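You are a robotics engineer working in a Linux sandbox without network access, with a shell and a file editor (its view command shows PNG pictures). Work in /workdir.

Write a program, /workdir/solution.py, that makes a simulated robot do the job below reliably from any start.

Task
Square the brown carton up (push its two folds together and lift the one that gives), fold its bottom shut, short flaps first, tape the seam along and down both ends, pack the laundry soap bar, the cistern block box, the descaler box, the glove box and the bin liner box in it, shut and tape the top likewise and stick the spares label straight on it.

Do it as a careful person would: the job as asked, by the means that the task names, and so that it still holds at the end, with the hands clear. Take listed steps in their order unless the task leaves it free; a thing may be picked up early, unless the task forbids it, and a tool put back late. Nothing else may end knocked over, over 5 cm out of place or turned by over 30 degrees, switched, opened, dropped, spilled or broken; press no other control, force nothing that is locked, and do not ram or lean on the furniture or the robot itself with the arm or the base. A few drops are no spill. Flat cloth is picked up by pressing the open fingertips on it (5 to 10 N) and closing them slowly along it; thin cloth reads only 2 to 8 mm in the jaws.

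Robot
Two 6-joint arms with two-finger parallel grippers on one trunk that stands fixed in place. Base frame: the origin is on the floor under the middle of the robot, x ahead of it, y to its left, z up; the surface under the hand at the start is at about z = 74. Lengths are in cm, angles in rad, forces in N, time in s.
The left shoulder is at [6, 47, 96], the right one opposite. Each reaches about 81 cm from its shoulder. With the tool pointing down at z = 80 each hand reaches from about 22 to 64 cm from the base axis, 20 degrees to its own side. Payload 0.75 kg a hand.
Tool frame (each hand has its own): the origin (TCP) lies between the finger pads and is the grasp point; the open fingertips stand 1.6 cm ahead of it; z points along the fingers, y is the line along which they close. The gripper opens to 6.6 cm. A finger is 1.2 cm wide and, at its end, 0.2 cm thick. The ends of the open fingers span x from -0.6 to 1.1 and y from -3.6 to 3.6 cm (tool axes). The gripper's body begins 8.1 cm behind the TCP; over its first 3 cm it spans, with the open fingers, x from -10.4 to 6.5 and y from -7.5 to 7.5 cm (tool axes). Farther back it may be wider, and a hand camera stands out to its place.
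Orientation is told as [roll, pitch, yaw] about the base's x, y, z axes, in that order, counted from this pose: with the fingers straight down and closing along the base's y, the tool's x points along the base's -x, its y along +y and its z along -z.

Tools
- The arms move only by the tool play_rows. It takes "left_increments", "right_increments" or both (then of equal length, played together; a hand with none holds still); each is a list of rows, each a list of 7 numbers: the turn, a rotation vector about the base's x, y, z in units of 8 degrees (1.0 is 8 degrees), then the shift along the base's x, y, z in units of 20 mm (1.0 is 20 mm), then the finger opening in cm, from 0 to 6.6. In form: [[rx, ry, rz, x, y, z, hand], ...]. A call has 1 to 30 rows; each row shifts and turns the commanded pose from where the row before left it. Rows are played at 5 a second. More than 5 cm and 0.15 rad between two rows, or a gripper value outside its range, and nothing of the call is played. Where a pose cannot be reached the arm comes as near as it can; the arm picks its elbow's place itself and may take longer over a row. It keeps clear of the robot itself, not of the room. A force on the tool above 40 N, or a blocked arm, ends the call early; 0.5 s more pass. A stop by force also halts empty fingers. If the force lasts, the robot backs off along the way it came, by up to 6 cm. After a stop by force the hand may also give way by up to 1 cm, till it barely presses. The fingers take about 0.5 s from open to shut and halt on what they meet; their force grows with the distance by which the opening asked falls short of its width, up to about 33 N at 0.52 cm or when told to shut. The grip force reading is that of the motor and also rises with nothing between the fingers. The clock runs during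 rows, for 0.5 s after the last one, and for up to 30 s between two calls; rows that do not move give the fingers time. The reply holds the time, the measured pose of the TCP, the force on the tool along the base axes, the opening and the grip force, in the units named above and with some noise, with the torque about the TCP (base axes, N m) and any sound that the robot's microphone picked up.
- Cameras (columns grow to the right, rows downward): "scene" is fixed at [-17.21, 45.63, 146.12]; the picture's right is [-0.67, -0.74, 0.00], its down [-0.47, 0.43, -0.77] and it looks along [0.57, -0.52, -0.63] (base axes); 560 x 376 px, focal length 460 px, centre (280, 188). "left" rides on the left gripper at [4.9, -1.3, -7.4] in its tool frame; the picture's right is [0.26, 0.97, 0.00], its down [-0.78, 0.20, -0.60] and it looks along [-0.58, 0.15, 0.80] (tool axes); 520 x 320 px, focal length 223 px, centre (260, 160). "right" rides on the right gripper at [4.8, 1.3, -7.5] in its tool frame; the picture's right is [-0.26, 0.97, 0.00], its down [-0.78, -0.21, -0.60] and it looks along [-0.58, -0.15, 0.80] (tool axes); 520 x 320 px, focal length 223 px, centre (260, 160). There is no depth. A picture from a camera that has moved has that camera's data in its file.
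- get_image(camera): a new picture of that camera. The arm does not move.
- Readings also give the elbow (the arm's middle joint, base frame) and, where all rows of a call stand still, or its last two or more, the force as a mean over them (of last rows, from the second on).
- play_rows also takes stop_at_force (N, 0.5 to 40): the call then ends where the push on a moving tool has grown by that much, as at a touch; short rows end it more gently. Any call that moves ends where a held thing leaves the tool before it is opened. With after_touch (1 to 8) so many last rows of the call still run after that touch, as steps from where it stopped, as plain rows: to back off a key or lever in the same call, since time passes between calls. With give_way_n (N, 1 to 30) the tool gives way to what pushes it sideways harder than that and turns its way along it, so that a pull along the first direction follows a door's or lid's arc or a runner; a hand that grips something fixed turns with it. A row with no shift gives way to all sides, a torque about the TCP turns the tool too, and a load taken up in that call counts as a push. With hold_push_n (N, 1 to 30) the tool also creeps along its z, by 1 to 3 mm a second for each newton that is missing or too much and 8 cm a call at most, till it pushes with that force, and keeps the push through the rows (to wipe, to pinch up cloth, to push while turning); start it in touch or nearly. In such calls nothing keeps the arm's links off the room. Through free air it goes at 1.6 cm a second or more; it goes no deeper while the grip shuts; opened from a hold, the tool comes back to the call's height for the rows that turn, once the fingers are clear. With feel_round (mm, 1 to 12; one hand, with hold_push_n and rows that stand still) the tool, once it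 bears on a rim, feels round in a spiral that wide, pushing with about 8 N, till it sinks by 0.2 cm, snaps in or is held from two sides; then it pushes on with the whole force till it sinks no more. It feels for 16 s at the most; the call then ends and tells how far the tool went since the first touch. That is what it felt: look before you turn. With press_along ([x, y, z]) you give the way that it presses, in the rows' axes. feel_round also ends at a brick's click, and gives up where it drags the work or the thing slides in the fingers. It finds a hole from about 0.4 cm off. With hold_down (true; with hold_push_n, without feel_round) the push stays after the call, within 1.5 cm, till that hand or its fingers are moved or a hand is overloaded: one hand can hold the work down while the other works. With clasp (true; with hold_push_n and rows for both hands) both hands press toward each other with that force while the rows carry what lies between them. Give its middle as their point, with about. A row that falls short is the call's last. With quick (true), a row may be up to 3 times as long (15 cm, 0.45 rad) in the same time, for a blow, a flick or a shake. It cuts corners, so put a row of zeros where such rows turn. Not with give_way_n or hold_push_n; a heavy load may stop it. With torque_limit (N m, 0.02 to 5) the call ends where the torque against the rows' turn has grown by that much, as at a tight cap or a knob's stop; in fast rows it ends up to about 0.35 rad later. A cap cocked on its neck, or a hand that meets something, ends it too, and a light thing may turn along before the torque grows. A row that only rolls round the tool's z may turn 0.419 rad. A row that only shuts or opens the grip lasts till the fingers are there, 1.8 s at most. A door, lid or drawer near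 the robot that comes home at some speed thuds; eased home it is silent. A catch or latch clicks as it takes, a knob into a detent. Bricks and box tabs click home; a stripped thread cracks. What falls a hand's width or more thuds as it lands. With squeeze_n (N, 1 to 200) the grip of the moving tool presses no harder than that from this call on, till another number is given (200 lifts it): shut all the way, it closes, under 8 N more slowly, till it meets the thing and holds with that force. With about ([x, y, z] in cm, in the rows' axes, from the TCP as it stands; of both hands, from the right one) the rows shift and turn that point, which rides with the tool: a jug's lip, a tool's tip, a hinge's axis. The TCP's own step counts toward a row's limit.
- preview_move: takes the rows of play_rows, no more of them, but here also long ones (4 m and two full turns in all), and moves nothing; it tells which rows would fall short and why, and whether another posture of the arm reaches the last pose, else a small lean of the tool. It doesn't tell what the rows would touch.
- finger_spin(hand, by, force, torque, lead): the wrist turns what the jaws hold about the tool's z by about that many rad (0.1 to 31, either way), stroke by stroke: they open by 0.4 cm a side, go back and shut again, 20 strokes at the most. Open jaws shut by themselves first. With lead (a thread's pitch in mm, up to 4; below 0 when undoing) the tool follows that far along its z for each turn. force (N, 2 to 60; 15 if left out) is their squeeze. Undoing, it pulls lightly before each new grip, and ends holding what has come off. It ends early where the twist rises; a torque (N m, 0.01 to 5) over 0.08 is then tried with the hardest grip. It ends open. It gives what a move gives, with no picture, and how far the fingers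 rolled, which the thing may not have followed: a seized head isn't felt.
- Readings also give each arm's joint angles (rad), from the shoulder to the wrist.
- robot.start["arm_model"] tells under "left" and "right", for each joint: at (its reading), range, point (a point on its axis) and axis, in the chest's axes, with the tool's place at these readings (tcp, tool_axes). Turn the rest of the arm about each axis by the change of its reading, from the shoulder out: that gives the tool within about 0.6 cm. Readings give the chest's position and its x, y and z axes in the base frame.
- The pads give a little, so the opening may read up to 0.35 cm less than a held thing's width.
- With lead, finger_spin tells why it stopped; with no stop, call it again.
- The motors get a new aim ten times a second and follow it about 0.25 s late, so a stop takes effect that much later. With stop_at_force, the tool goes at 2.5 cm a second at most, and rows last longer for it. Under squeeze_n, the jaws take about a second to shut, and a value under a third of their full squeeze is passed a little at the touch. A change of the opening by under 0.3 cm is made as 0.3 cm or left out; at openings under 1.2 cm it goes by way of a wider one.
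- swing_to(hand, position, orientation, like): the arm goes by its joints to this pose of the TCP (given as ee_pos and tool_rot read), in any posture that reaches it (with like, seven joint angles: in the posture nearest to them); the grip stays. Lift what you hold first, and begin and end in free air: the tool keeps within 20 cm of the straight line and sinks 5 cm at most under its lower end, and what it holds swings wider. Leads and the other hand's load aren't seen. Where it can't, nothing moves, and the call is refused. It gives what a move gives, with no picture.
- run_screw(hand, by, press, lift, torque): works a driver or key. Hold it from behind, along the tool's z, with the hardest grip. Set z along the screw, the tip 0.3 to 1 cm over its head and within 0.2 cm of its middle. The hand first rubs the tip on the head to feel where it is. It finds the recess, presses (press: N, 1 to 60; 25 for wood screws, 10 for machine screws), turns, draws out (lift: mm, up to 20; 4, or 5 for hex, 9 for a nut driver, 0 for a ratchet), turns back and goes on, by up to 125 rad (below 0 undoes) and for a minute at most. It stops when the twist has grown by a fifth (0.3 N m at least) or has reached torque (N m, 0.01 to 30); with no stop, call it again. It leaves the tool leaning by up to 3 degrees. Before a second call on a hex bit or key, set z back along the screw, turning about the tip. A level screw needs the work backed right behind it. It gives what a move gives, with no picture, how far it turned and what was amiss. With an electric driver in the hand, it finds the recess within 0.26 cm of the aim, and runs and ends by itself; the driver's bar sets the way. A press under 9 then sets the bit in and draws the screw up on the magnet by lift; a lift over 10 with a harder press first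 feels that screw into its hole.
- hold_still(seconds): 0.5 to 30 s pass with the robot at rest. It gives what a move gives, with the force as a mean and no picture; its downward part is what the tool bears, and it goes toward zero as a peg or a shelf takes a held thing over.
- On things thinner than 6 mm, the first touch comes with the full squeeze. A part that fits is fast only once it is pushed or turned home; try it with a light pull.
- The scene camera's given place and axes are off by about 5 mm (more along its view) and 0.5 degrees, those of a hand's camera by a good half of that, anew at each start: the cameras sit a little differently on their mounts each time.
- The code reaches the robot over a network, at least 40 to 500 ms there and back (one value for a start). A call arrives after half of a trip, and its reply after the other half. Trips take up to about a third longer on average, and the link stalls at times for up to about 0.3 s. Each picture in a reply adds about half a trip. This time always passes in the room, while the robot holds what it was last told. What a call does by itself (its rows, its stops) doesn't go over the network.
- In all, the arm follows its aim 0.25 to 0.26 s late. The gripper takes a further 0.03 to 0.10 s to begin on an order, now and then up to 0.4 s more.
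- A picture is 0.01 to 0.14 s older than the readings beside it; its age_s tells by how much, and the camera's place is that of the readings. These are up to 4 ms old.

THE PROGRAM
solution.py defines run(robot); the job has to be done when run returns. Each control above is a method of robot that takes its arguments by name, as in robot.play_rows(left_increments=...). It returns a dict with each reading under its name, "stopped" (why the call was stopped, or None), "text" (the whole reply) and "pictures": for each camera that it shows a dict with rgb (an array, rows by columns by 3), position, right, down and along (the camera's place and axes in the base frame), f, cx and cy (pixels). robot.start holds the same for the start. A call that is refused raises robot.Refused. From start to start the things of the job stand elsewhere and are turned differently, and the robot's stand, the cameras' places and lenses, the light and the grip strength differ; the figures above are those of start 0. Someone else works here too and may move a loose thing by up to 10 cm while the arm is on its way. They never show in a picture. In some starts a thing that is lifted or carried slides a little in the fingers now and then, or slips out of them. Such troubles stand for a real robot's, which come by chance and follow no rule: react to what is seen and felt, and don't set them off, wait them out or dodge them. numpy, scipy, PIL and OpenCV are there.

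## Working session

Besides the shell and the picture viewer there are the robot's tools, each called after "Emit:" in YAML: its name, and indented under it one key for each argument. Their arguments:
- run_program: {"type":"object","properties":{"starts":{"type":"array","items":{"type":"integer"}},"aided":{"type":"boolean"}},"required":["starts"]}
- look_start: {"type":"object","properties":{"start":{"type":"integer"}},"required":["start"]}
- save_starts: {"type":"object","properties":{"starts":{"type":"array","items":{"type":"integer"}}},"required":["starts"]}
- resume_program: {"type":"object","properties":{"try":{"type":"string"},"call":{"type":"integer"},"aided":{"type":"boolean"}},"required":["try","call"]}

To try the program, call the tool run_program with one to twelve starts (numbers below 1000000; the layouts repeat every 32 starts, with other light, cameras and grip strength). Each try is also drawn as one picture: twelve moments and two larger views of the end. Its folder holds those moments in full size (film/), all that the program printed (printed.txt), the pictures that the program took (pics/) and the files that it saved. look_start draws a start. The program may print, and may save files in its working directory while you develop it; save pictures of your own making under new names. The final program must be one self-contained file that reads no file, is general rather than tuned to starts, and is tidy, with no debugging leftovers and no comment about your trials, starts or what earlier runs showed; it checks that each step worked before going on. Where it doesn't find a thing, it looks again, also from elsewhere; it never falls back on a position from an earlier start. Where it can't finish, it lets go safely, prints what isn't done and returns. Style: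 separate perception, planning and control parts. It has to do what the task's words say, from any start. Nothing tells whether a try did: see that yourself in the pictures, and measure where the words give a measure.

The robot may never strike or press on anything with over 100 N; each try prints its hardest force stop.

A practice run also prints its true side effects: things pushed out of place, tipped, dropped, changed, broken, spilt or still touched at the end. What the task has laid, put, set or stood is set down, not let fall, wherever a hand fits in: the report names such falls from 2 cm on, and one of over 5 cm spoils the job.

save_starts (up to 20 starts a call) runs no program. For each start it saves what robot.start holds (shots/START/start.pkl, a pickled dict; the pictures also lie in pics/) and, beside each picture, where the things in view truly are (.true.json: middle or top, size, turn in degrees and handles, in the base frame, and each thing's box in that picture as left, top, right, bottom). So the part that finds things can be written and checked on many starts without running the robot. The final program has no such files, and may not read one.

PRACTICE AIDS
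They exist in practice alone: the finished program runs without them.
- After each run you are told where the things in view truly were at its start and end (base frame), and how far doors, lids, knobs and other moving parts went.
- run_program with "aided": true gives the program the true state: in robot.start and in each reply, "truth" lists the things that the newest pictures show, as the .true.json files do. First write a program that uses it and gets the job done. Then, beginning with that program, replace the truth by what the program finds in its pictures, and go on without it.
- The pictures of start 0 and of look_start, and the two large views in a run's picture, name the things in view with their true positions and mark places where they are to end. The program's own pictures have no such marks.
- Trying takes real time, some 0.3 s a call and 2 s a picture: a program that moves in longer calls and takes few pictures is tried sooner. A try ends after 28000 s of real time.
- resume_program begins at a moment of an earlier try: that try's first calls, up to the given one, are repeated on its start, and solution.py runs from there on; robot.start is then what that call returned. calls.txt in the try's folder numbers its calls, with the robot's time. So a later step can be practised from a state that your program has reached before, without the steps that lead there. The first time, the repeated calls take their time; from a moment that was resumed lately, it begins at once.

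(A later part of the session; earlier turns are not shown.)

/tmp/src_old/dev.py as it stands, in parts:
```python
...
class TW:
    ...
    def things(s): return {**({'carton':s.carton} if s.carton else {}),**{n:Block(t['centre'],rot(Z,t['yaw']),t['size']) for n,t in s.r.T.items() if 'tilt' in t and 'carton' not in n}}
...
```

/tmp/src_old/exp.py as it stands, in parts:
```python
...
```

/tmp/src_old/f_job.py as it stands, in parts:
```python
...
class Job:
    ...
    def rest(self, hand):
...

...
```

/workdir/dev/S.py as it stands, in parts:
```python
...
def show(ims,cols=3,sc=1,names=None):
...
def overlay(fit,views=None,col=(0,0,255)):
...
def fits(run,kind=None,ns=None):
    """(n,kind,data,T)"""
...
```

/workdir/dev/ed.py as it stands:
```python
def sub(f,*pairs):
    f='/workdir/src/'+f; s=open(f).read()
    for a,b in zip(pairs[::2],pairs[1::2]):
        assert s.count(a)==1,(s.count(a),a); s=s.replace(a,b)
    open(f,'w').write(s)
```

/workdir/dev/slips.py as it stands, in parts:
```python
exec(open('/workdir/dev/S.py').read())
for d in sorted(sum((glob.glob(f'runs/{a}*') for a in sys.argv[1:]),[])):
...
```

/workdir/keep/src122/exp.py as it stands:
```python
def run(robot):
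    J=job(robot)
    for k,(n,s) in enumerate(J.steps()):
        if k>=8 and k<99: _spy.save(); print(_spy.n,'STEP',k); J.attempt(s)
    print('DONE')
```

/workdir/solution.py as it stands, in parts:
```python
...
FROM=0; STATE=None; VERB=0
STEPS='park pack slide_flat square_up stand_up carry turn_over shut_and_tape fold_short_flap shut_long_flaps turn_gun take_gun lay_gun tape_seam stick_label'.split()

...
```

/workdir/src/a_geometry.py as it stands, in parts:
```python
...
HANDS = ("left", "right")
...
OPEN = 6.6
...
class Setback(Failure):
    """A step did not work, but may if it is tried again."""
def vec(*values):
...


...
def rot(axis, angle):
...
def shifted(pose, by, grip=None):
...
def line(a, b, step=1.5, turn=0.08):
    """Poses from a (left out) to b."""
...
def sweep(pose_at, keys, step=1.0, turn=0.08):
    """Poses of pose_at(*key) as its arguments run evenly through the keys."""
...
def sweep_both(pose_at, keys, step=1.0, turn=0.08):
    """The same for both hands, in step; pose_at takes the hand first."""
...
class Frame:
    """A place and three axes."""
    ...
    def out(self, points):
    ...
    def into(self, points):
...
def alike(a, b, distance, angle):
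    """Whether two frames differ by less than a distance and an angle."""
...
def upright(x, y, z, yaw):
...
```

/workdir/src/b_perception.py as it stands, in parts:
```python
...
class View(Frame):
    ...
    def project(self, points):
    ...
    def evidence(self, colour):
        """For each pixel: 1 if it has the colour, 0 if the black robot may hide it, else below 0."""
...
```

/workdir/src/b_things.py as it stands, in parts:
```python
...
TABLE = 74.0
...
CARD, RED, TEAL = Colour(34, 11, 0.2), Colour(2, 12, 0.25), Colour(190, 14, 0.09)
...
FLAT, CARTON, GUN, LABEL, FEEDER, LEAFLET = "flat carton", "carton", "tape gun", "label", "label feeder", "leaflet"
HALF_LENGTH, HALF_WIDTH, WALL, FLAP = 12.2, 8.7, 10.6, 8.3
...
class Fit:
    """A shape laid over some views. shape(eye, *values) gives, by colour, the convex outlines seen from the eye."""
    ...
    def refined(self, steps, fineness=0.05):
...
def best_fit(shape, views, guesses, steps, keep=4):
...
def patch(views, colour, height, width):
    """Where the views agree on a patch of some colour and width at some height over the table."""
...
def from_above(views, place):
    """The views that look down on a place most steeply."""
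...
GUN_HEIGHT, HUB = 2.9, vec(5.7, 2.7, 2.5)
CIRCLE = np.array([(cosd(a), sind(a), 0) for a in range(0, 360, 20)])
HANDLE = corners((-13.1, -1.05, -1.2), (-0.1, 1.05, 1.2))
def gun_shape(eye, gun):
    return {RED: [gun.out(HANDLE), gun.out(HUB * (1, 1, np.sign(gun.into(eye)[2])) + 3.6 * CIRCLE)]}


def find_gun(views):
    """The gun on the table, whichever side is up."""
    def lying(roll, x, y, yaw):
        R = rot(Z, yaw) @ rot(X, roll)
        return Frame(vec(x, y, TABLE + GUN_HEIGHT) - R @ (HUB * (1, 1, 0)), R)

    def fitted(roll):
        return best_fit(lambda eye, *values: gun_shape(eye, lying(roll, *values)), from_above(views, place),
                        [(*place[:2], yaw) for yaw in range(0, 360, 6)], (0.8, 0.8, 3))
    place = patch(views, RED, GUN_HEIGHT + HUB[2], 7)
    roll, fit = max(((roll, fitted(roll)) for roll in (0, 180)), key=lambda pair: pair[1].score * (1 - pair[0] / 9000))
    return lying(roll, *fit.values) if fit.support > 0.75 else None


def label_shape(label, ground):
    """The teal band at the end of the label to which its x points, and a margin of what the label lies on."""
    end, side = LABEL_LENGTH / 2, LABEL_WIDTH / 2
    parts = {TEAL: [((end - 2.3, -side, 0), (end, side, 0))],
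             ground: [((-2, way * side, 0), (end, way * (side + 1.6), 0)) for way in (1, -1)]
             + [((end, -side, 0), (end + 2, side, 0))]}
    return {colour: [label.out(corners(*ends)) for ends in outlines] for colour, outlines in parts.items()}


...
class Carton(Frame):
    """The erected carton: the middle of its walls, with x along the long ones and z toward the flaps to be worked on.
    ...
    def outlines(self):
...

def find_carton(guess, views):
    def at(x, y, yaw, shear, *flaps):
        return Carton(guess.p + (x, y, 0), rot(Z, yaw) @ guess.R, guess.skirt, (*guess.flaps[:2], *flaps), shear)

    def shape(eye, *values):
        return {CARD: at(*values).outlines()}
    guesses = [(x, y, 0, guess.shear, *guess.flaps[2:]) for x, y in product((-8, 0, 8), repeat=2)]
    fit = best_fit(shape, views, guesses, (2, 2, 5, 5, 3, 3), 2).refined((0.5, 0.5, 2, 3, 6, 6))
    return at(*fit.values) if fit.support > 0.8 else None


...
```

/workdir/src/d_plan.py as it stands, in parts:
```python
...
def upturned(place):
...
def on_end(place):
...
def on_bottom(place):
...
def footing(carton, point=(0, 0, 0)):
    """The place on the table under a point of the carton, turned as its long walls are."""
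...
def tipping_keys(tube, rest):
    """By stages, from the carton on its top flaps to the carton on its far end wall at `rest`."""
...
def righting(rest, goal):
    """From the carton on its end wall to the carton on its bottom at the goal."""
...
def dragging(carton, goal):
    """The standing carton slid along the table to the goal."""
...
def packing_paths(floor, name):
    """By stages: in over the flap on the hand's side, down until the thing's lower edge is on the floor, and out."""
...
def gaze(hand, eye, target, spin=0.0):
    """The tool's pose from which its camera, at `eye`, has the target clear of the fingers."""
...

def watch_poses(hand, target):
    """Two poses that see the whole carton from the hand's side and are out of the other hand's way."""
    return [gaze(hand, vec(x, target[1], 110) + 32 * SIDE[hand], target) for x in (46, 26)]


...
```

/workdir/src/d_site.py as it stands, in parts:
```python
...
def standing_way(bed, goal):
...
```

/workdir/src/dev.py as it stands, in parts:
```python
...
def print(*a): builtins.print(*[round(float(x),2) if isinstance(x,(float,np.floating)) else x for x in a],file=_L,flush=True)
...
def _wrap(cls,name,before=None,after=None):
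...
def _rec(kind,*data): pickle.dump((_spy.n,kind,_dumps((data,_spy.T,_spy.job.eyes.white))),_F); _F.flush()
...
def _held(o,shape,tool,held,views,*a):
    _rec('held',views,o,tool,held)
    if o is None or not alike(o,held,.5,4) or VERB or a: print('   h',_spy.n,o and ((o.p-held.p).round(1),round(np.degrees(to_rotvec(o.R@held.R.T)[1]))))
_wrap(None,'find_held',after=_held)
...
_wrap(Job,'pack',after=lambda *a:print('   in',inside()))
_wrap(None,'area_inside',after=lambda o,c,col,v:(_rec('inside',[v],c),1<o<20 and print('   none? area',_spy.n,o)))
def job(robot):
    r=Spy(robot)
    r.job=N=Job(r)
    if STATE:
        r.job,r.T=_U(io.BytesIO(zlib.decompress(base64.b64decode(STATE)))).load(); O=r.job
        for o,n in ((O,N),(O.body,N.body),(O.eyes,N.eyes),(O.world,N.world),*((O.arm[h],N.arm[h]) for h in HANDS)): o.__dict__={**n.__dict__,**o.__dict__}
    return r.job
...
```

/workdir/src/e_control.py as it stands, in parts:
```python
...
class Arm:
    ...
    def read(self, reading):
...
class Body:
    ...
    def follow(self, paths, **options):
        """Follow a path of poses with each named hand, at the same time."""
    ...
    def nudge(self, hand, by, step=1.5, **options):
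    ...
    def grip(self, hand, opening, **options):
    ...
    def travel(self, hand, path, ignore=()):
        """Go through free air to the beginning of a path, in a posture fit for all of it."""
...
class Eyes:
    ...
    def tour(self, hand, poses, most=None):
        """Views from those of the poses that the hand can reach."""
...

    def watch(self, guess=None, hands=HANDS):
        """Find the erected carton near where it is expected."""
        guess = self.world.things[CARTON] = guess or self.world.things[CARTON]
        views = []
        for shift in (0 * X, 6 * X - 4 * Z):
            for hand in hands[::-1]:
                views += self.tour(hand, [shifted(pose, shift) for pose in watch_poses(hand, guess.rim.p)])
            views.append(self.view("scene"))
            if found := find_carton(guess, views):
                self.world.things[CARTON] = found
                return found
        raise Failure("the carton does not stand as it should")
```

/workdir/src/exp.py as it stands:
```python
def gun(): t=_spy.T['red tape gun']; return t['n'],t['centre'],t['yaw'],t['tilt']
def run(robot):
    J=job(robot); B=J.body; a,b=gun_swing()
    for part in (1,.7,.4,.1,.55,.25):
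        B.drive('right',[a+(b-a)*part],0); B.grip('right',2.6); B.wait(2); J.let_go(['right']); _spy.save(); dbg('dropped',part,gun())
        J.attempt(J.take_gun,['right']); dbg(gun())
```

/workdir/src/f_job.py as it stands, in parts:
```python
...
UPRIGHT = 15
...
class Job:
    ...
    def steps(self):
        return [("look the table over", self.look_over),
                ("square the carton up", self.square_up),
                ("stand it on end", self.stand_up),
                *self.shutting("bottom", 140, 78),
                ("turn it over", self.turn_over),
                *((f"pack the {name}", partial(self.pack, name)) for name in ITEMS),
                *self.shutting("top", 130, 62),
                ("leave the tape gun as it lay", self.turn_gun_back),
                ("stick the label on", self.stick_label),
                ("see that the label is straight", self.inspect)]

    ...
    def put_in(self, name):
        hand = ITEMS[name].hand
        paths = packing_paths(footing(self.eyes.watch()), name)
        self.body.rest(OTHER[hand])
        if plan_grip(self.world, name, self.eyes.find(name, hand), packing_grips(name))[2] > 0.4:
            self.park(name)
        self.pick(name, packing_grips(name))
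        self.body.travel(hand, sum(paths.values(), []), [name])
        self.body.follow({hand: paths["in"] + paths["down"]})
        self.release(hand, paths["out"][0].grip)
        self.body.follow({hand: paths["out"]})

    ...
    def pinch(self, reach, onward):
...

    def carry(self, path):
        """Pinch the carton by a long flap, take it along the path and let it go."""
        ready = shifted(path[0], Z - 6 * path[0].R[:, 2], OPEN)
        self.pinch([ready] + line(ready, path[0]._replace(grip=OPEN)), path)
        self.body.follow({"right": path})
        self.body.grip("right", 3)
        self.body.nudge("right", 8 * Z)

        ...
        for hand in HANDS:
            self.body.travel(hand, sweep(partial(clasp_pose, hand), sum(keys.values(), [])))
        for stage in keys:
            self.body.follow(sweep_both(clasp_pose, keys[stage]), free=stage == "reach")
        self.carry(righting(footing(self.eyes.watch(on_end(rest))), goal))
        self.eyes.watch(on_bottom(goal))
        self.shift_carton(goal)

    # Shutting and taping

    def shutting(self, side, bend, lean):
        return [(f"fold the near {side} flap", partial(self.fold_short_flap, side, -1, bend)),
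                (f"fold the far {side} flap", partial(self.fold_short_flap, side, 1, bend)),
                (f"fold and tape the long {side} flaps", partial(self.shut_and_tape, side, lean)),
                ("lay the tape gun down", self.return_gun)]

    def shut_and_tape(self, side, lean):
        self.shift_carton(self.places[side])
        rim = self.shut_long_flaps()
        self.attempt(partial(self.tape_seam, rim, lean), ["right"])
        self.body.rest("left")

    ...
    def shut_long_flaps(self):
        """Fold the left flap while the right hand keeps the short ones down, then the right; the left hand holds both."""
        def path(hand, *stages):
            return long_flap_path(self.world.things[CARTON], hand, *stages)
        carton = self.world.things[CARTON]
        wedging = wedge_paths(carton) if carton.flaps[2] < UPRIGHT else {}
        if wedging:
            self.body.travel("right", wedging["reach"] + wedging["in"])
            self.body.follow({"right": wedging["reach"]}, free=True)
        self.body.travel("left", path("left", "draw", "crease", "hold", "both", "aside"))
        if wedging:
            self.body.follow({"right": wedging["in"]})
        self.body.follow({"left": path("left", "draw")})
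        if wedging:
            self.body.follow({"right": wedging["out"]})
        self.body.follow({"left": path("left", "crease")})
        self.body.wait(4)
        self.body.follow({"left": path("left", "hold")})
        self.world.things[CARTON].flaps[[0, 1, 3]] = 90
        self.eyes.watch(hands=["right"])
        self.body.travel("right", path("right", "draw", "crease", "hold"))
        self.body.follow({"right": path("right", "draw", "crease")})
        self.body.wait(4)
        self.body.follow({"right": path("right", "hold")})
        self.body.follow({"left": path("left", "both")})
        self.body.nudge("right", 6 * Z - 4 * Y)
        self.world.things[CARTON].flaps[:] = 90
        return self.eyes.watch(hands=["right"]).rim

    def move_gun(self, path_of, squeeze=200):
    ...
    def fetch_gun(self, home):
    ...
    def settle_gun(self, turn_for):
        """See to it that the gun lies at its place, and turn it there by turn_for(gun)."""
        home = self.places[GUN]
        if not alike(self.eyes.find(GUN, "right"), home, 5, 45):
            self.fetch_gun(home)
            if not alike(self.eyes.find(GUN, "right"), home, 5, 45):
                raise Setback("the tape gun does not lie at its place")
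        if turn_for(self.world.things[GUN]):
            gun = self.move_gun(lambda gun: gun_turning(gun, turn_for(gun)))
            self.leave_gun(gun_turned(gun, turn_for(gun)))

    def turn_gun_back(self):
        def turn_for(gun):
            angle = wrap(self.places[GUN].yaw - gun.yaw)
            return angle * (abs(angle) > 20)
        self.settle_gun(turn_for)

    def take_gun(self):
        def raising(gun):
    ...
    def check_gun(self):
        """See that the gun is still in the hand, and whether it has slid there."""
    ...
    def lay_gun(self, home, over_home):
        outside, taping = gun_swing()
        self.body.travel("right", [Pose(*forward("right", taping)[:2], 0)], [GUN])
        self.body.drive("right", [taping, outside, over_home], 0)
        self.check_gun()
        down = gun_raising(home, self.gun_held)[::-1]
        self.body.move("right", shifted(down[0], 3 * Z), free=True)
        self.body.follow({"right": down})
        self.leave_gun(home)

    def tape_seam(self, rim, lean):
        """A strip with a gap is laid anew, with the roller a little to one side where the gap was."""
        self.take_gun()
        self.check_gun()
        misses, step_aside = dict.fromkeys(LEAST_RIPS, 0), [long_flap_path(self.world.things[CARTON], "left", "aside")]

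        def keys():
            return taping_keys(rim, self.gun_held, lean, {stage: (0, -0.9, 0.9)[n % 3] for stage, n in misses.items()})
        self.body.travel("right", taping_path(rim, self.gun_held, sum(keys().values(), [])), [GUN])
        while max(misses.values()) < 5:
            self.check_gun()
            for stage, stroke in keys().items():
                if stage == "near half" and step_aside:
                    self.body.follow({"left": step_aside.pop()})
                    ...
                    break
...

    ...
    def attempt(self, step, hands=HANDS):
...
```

```bash
cd /workdir && export OMP_NUM_THREADS=1 && PYTHONPATH=dev python3 - <<'E'
from ed import sub
sub('b_things.py','''    return {RED: [gun.out(HANDLE), gun.out(HUB * (1, 1, np.sign(gun.into(eye)[2])) + 3.6 * CIRCLE)]}
''','''    """The red handle and hub. From below, a grey plate hides all but the end of the one and the edge of the other."""
    handle, hub = HANDLE, HUB + 3.6 * CIRCLE
    if gun.into(eye)[2] < 0:
        handle, hub = np.minimum(handle, (-7.5, 9, 9)), hub[hub[:, 1] > 3.5] * (1, 1, -1)
    return {RED: [gun.out(handle), gun.out(hub)]}
''','''    def lying(roll, x, y, yaw):
        R = rot(Z, yaw) @ rot(X, roll)
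        return Frame(vec(x, y, TABLE + GUN_HEIGHT) - R @ (HUB * (1, 1, 0)), R)

    def fitted(roll):
        return best_fit(lambda eye, *values: gun_shape(eye, lying(roll, *values)), from_above(views, place),
                        [(*place[:2], yaw) for yaw in range(0, 360, 6)], (0.8, 0.8, 3))
    place = patch(views, RED, GUN_HEIGHT + HUB[2], 7)
    roll, fit = max(((roll, fitted(roll)) for roll in (0, 180)), key=lambda pair: pair[1].score * (1 - pair[0] / 9000))
    return lying(roll, *fit.values) if fit.support > 0.75 else None
''','''    def fitted(roll, reddest, width):
        def lying(x, y, yaw):
            R = rot(Z, yaw) @ rot(X, roll)
            return Frame(vec(x, y, place[2]) - R @ reddest, R)
        place = patch(views, RED, GUN_HEIGHT + reddest[2], width)
        fit = best_fit(lambda eye, *values: gun_shape(eye, lying(*values)), from_above(views, place),
                       [(*place[:2], yaw) for yaw in range(0, 360, 8)], (0.8, 0.8, 4))
        return lying(*fit.values) if fit.support > 0.75 else None
    return fitted(0, HUB, 7) or fitted(180, -10 * X, 3)
''')
sub('f_job.py','''                ("leave the tape gun as it lay", self.turn_gun_back),
''','','''self.inspect)]''','''self.inspect),
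                ("leave the tape gun as it lay", self.turn_gun_back)]''','''        self.settle_gun(turn_for)
''','''        self.settle_gun(turn_for)
        self.body.rest("right")
''')
exec(open('/workdir/dev/S.py').read())
ims=[]
for n,k,D,T in fits('125',GUN,[226,247,273]):
    V=D[0]; o=find_gun(V); print(n,o and (o.p,o.yaw,o.R[2,2]),patch(V,RED,2.9,3))
    if n==247:
        g=o or Frame((63.85,-48.9,76.7),rot(Z,180)@rot(X,180)); V=[v for v in V if (v.evidence(RED)>.5).sum()>150]
        F=Fit(lambda e:gun_shape(e,g),V,()); print(F.support)
        for v,im in zip(V,overlay(F)):
            c=v.project(g.p); c=c if v.name=='scene' else vec(520,320)-c; x,y=np.clip(c,70,(450,250)).astype(int); ims.append(cv2.resize(im[y-70:y+70,x-70:x+70],None,fx=1.7,fy=1.7))
show(ims,5,1)
E
```

```text
Traceback (most recent call last):
  File "<stdin>", line 34, in <module>
  File "<string>", line 2, in <module>
  File "<string>", line 12, in <module>
ModuleNotFoundError: No module named 'cv2'
```

View /workdir/v/a.png

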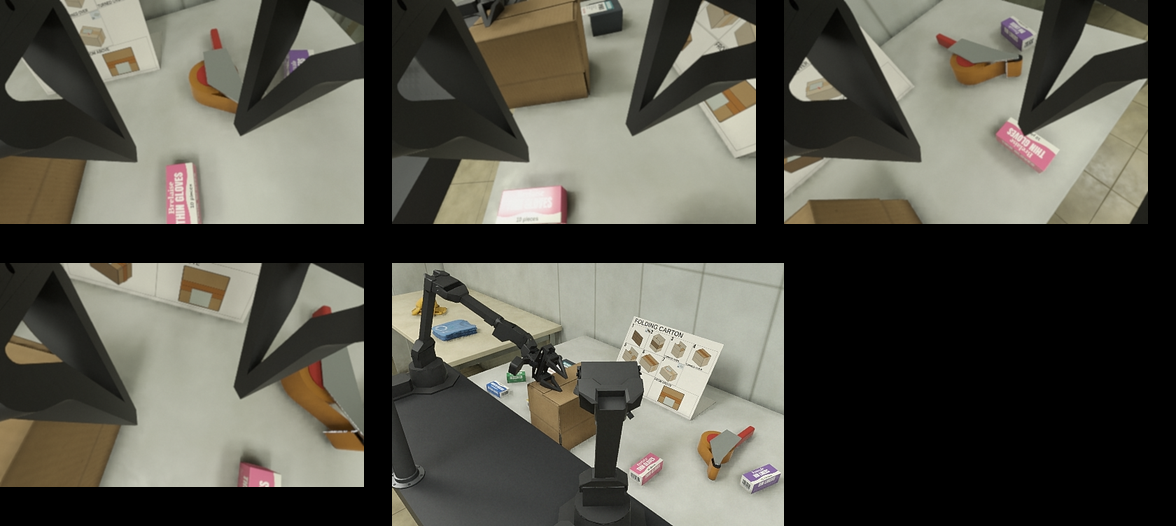

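```bash
cd /workdir && export OMP_NUM_THREADS=1 && cat > /tmp/g.py <<'E'
exec(open('/workdir/dev/S.py').read())
ims=[]
for n,k,D,T in fits('125',GUN,[226,247,273]):
    V=D[0]; o=find_gun(V); print(n,o and (o.p,o.yaw,o.R[2,2]),patch(V,RED,2.9,3))
    if n==247:
        g=o or Frame((63.85,-48.9,76.7),rot(Z,180)@rot(X,180)); V=[v for v in V if (v.evidence(RED)>.5).sum()>150]
        F=Fit(lambda e:gun_shape(e,g),V,()); print(F.support)
        for v,im in zip(V,overlay(F)):
            c=v.project(g.p); c=c if v.name=='scene' else vec(520,320)-c; x,y=np.clip(c,70,(450,250)).astype(int); ims.append(cv2.resize(im[y-70:y+70,x-70:x+70],None,fx=1.7,fy=1.7))
show(ims,5,1)
E
python3 /tmp/g.py
```

```text
226 (array([ 62.63, -48.82,  76.9 ]), np.float64(178.13678340132023), np.float64(-1.0)) [ 71.  -49.   76.9]
247 None [ 61.  -45.   76.9]
0.49022396018485603
273 None [ 71.5 -52.   76.9]
```

View /workdir/v/a.png

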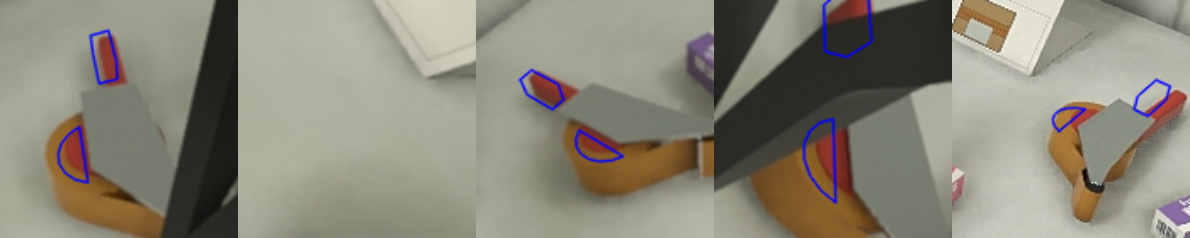

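```bash
cd /workdir && export OMP_NUM_THREADS=1 && python3 - <<'E'
s=open('src/b_things.py').read()
a=s.index('    def fitted(roll, reddest'); b=s.index('\n\ndef label_shape')
s=s[:a]+'''    def fitted(lie, reddest, support):
        def lying(x, y, yaw):
            return Frame((x, y, TABLE + GUN_HEIGHT), rot(Z, yaw) @ lie)
        guesses = [(*lying(*place[:2], yaw).out(-part)[:2], yaw) for yaw in range(0, 360, 8) for part in reddest]
        fit = best_fit(lambda eye, *values: gun_shape(eye, lying(*values)), from_above(views, place), guesses, (0.8, 0.8, 4))
        return lying(*fit.values) if fit.support > support else None
    place = patch(views, RED, GUN_HEIGHT + HUB[2], 7)
    return fitted(np.eye(3), [HUB], 0.75) or fitted(rot(Y, -4) @ rot(X, 180), [HUB, HUB + 2 * Y, -5 * X, -8 * X], 0.6)
'''+s[b:]
s=s.replace('(-7.5, 9, 9)','(-5, 9, 9)')
open('src/b_things.py','w').write(s)
E
python3 /tmp/g.py; sed -i 's/for part in (1,.7,.4,.1,.55,.25):/J.attempt(J.take_gun,["right"])\n    for part in (.7,.4,.1,.55,.25):/' src/exp.py; dev/b k 125_start38 221
```

```text
226 (array([ 64.2 , -49.04,  76.9 ]), np.float64(179.5833508397027), np.float64(-0.9975640502598241)) [ 71.  -49.   76.9]
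247 (array([ 63.83, -49.61,  76.9 ]), np.float64(179.23666164432217), np.float64(-0.9975640502598238)) [ 61.  -45.   76.9]
0.7581379068953448
273 (array([ 64.63, -51.83,  76.9 ]), np.float64(177.29479688684867), np.float64(-0.9975640502598242)) [ 71.5 -52.   76.9]
```

Emit:
resume_program:
  try: "125_start38"
  call: 221
  aided: true

```text
start 38: the program ran to its end; ended at 804 s after 73 calls; force stops 0; side effects: sp carton back bottom is still touched; sp carton front bottom is still touched; picture: runs/126_start38/film.png
truly, at the start (base frame, cm): brown carton middle [43.5, -2.5, 74.2], turned -90.0 degrees; laundry soap bar middle [35.0, 15.5, 75.7], turned -2.0 degrees; brown carton inside top [38.8, -2.5, 82.8], turned -90.0 degrees; cistern block box middle [28.3, 35.7, 75.5], turned 93.0 degrees; descaler box middle [39.8, 39.2, 75.8], turned 147.0 degrees; glove box middle [35.0, -37.8, 75.9], turned 1.0 degrees; bin liner box middle [55.1, -39.1, 76.0], turned -2.0 degrees; spares label middle [52.0, 23.0, 81.5], turned -90.0 degrees; label feeder middle [54.6, 23.0, 77.7], turned -90.0 degrees; brown carton left bottom flap middle [34.3, 1.0, 74.9], turned to 0.0 degrees (shut 90.0, open 0.0); brown carton back bottom flap middle [33.9, -19.5, 75.2], turned to 0.0 degrees (shut 90.0, open 0.0); brown carton left wall middle [43.5, 1.0, 74.9], turned to 2.0 degrees (shut 90.0, open 0.0); brown carton right bottom flap middle [34.3, -23.0, 74.5], turned to -0.0 degrees (shut 90.0, open 0.0); brown carton back wall middle [43.5, -19.5, 75.2], turned to 178.0 degrees (shut 90.0, open 0.0); brown carton front bottom flap middle [33.9, -2.5, 74.2], turned to 0.0 degrees (shut 90.0, open 0.0); brown carton left top flap middle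 [52.7, 1.0, 74.9], turned to 0.0 degrees (shut 90.0, open 0.0)
truly, at the end (base frame, cm): brown carton inside top [34.3, -3.8, 92.6], turned -174.0 degrees; cistern block box middle [28.3, 35.7, 75.5], turned 93.0 degrees; descaler box middle [39.8, 39.2, 75.8], turned 147.0 degrees; glove box middle [35.0, -37.8, 75.9], turned 1.0 degrees; bin liner box middle [56.0, -63.9, 76.0], turned -18.0 degrees; spares label middle [52.0, 23.0, 81.5], turned -90.0 degrees; brown carton right bottom flap middle [26.2, -4.8, 92.8], turned to 90.0 degrees (shut 90.0, open 0.0); brown carton back bottom flap middle [34.1, -8.2, 93.2], turned to 90.3 degrees (shut 90.0, open 0.0); brown carton right wall middle [21.9, -5.1, 87.9], turned to 87.7 degrees (shut 90.0, open 0.0); brown carton front bottom flap middle [33.9, 0.6, 93.3], turned to 89.1 degrees (shut 90.0, open 0.0); brown carton back wall middle [34.6, -12.5, 87.9], turned to 92.3 degrees (shut 90.0, open 0.0); brown carton right top flap middle [21.9, -5.1, 78.7], turned to -0.0 degrees (shut 90.0, open 0.0); brown carton back top flap middle [34.6, -12.3, 78.3], turned to 2.1 degrees (shut 90.0, open 0.0); red tape gun middle [62.5, -31.3, 76.9], turned 149.0 degrees; carton leaflet middle [78.5, -10.8, 87.3], turned -90.0 degrees
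truly, parts that move: brown carton left bottom flap turns from 90 (shut) to 0 (open) degrees: 0 at the start, 0 to 0 on the way, 0 at the end; brown carton back bottom flap turns from 90 (shut) to 0 (open) degrees: 0 at the start, 0 to 90.3 on the way, 90.3 at the end; brown carton left wall turns from 90 (shut) to 0 (open) degrees: 2 at the start, 2 to 87.7 on the way, 87.7 at the end; brown carton right bottom flap turns from 90 (shut) to 0 (open) degrees: -0 at the start, -0 to 90 on the way, 90 at the end; brown carton back wall turns from 90 (shut) to 0 (open) degrees: 178 at the start, 92 to 178 on the way, 92.3 at the end; brown carton front bottom flap turns from 90 (shut) to 0 (open) degrees: 0 at the start, 0 to 89.1 on the way, 89.1 at the end; brown carton left top flap turns from 90 (shut) to 0 (open) degrees: 0 at the start, 0 to 0 on the way, 0 at the end; brown carton right wall turns from 90 (shut) to 0 (open) degrees: 88 at the start, 87.7 to 88 on the way, 87.7 at the end
```

```bash
cd /workdir && dev/l 230
```

```text
/workdir/runs/126_start38 294 803.9 s get_image
221 take_gun
221 settle_gun
   f 231 tape gu (52.1 -29.3 159) e(-4.3 1.4 1)
231 fetch_gun
   g 233 tape gu e(-4.3 1.4 1) -> None
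  ! 279 ['heard: thud']
   . 286 dropped 0.7 (286, [62.5, -31.3, 76.9], 149.0, 0)
286 take_gun
286 settle_gun
294 fetch_gun
EXC Failure('the right arm finds no way to where it has to go') [('run', 2405), ('attempt', 2252), ('g', 2341), ('take_gun', 2141), ('g', 2341), ('settle_gun', 2122), ('g', 2341), ('fetch_gun', 2111), ('move_gun', 2099), ('approac
```

```bash
cd /workdir && PYTHONPATH=dev python3 - <<'E'
from ed import sub
sub('b_things.py','''def find_carton(guess, views):
    def at(x, y, yaw, shear, *flaps):
        return Carton(guess.p + (x, y, 0), rot(Z, yaw) @ guess.R, guess.skirt, (*guess.flaps[:2], *flaps), shear)

    def shape(eye, *values):
        return {CARD: at(*values).outlines()}
    guesses = [(x, y, 0, guess.shear, *guess.flaps[2:]) for x, y in product((-8, 0, 8), repeat=2)]
    fit = best_fit(shape, views, guesses, (2, 2, 5, 5, 3, 3), 2).refined((0.5, 0.5, 2, 3, 6, 6))
    return at(*fit.values) if fit.support > 0.8 else None
''','''def fit_carton(guess, views):
    def at(x, y, yaw, shear, *flaps):
        return Carton(guess.p + (x, y, 0), rot(Z, yaw) @ guess.R, guess.skirt, (*guess.flaps[:2], *flaps), shear)

    def shape(eye, *values):
        return {CARD: at(*values).outlines()}
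    guesses = [(x, y, 0, guess.shear, *guess.flaps[2:]) for x, y in product((-8, 0, 8), repeat=2)]
    fit = best_fit(shape, views, guesses, (2, 2, 5, 5, 3, 3), 2).refined((0.5, 0.5, 2, 3, 6, 6))
    return fit, at(*fit.values[:4], *np.minimum(fit.values[4:], 90))


def find_carton(guesses, views):
    """The carton, standing on the same side as the one of some guesses that fits best."""
    fit, carton = max((fit_carton(guess, views) for guess in guesses), key=lambda found: found[0].score)
    return carton if fit.support > 0.8 else None
''')
sub('e_control.py','''    def watch(self, guess=None, hands=HANDS):
        """Find the erected carton near where it is expected."""
        guess = self.world.things[CARTON] = guess or self.world.things[CARTON]
''','''    def watch(self, guess=None, *others, hands=HANDS):
        """Find the erected carton near where it is expected, or else standing in one of some other ways."""
        guess = self.world.things[CARTON] = guess or self.world.things[CARTON]
''','find_carton(guess, views)','find_carton([guess, *others], views)')
s=open('src/f_job.py').read()
a=s.index('    def carry('); b=s.index('    # Shutting and taping')
s=s[:a]+'''    def carry(self, path, goal):
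        """Pinch the carton by a long flap and take it along a path. If it slips out, it lands on the old side or the new one."""
        before, ready = self.world.things[CARTON], shifted(path[0], Z - 6 * path[0].R[:, 2], OPEN)
        self.pinch([ready] + line(ready, path[0]._replace(grip=OPEN)), path)
        with suppress(Setback):
            self.body.follow({"right": path})
        self.body.grip("right", 3)
        self.body.nudge("right", np.clip(104 - self.arm["right"].at.p[2], 2, 8) * Z)
        if self.eyes.watch(goal, before).R[2] @ goal.R[2] < 0.5:
            raise Setback("the carton has slipped out of the fingers")

    def stand_up(self):
        tube, goal = self.world.things[CARTON], self.places["bottom"]
        self.carry(standing_way(footing(tube, -HALF_WIDTH * tube.across), goal), upturned(goal))

    def shift_carton(self, goal, slack=1.8):
        for _ in range(3):
            carton = self.world.things[CARTON]
            if alike(footing(carton), goal, slack, 2.2 * slack) or carton.flaps[2] > UPRIGHT:
                return
            self.carry(dragging(carton, goal), Carton((*goal.p[:2], carton.p[2]), goal.R, carton.skirt, carton.flaps, carton.shear))

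    def tip_over(self):
        before = self.world.things[CARTON]
        rest = upright(41, before.p[1], TABLE, before.yaw)
        keys = tipping_keys(before.rim, rest)
        for hand in HANDS:
            self.body.travel(hand, sweep(partial(clasp_pose, hand), sum(keys.values(), [])))
        for stage in keys:
            self.body.follow(sweep_both(clasp_pose, keys[stage]), free=stage == "reach")
        if self.eyes.watch(on_end(rest), before).R[2, 2] > 0.5:
            raise Setback("the carton has slipped from between the hands")

    def set_upright(self):
        goal = self.places["packing"]
        self.carry(righting(footing(self.world.things[CARTON]), goal), on_bottom(goal))

'''+s[b:]
open('src/f_job.py','w').write(s)
sub('f_job.py','''                ("turn it over", self.turn_over),
''','''                ("tip it over", self.tip_over),
                ("set it upright", self.set_upright),
''','''        paths = packing_paths(footing(self.eyes.watch()), name)
''','''        self.eyes.watch()
        self.shift_carton(self.places["packing"])
        paths = packing_paths(footing(self.world.things[CARTON]), name)
''','''        rim = self.shut_long_flaps()
        self.attempt(partial(self.tape_seam, rim, lean), ["right"])''','''        self.shut_long_flaps()
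        self.attempt(partial(self.tape_seam, lean), ["right"])''','''        return self.eyes.watch(hands=["right"]).rim
''','''        self.eyes.watch(hands=["right"])
''','def tape_seam(self, rim, lean):','def tape_seam(self, lean):','''        self.check_gun()
        misses, step''','''        self.check_gun()
        rim = self.world.things[CARTON].rim
        misses, step''','''            self.fetch_gun(home)
''','''            self.fetch_gun(home)
            self.eyes.watch(hands=["right"])
''')
sub('d_plan.py','''def watch_poses(''','''def end_poses(rim, end):
    """Poses from which the right hand's camera sees the near (-1) or far (1) end wall."""
    eyes = (((21, -12, 9), -120), ((21, -17, 9), -80)) if end > 0 else (((-24, -12, 8), 0), ((-22, -8, 11), 0))
    return [gaze("right", rim.out(eye), rim.out((end * HALF_LENGTH, 0, -5)), spin) for eye, spin in eyes]


def watch_poses(''')
sub('dev.py','''def job(robot):''','''def _tails(o,s):
    c=s.world.things[CARTON]; V=sum((s.eyes.tour('right',end_poses(c.rim,e),1) for e in (1,-1)),[]); _rec('tails',V,c)
_wrap(Job,'return_gun',after=_tails)
def job(robot):''',"1<o<20 and","2<o<15 and","or VERB or a: print('   h'","or VERB: print('   h'","not alike(o,held,.5,4)","not alike(o,held,1.,8)")
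E
sed -i 's/carry turn_over/carry/' dev/b; dev/all
```

```text
(no output)
```

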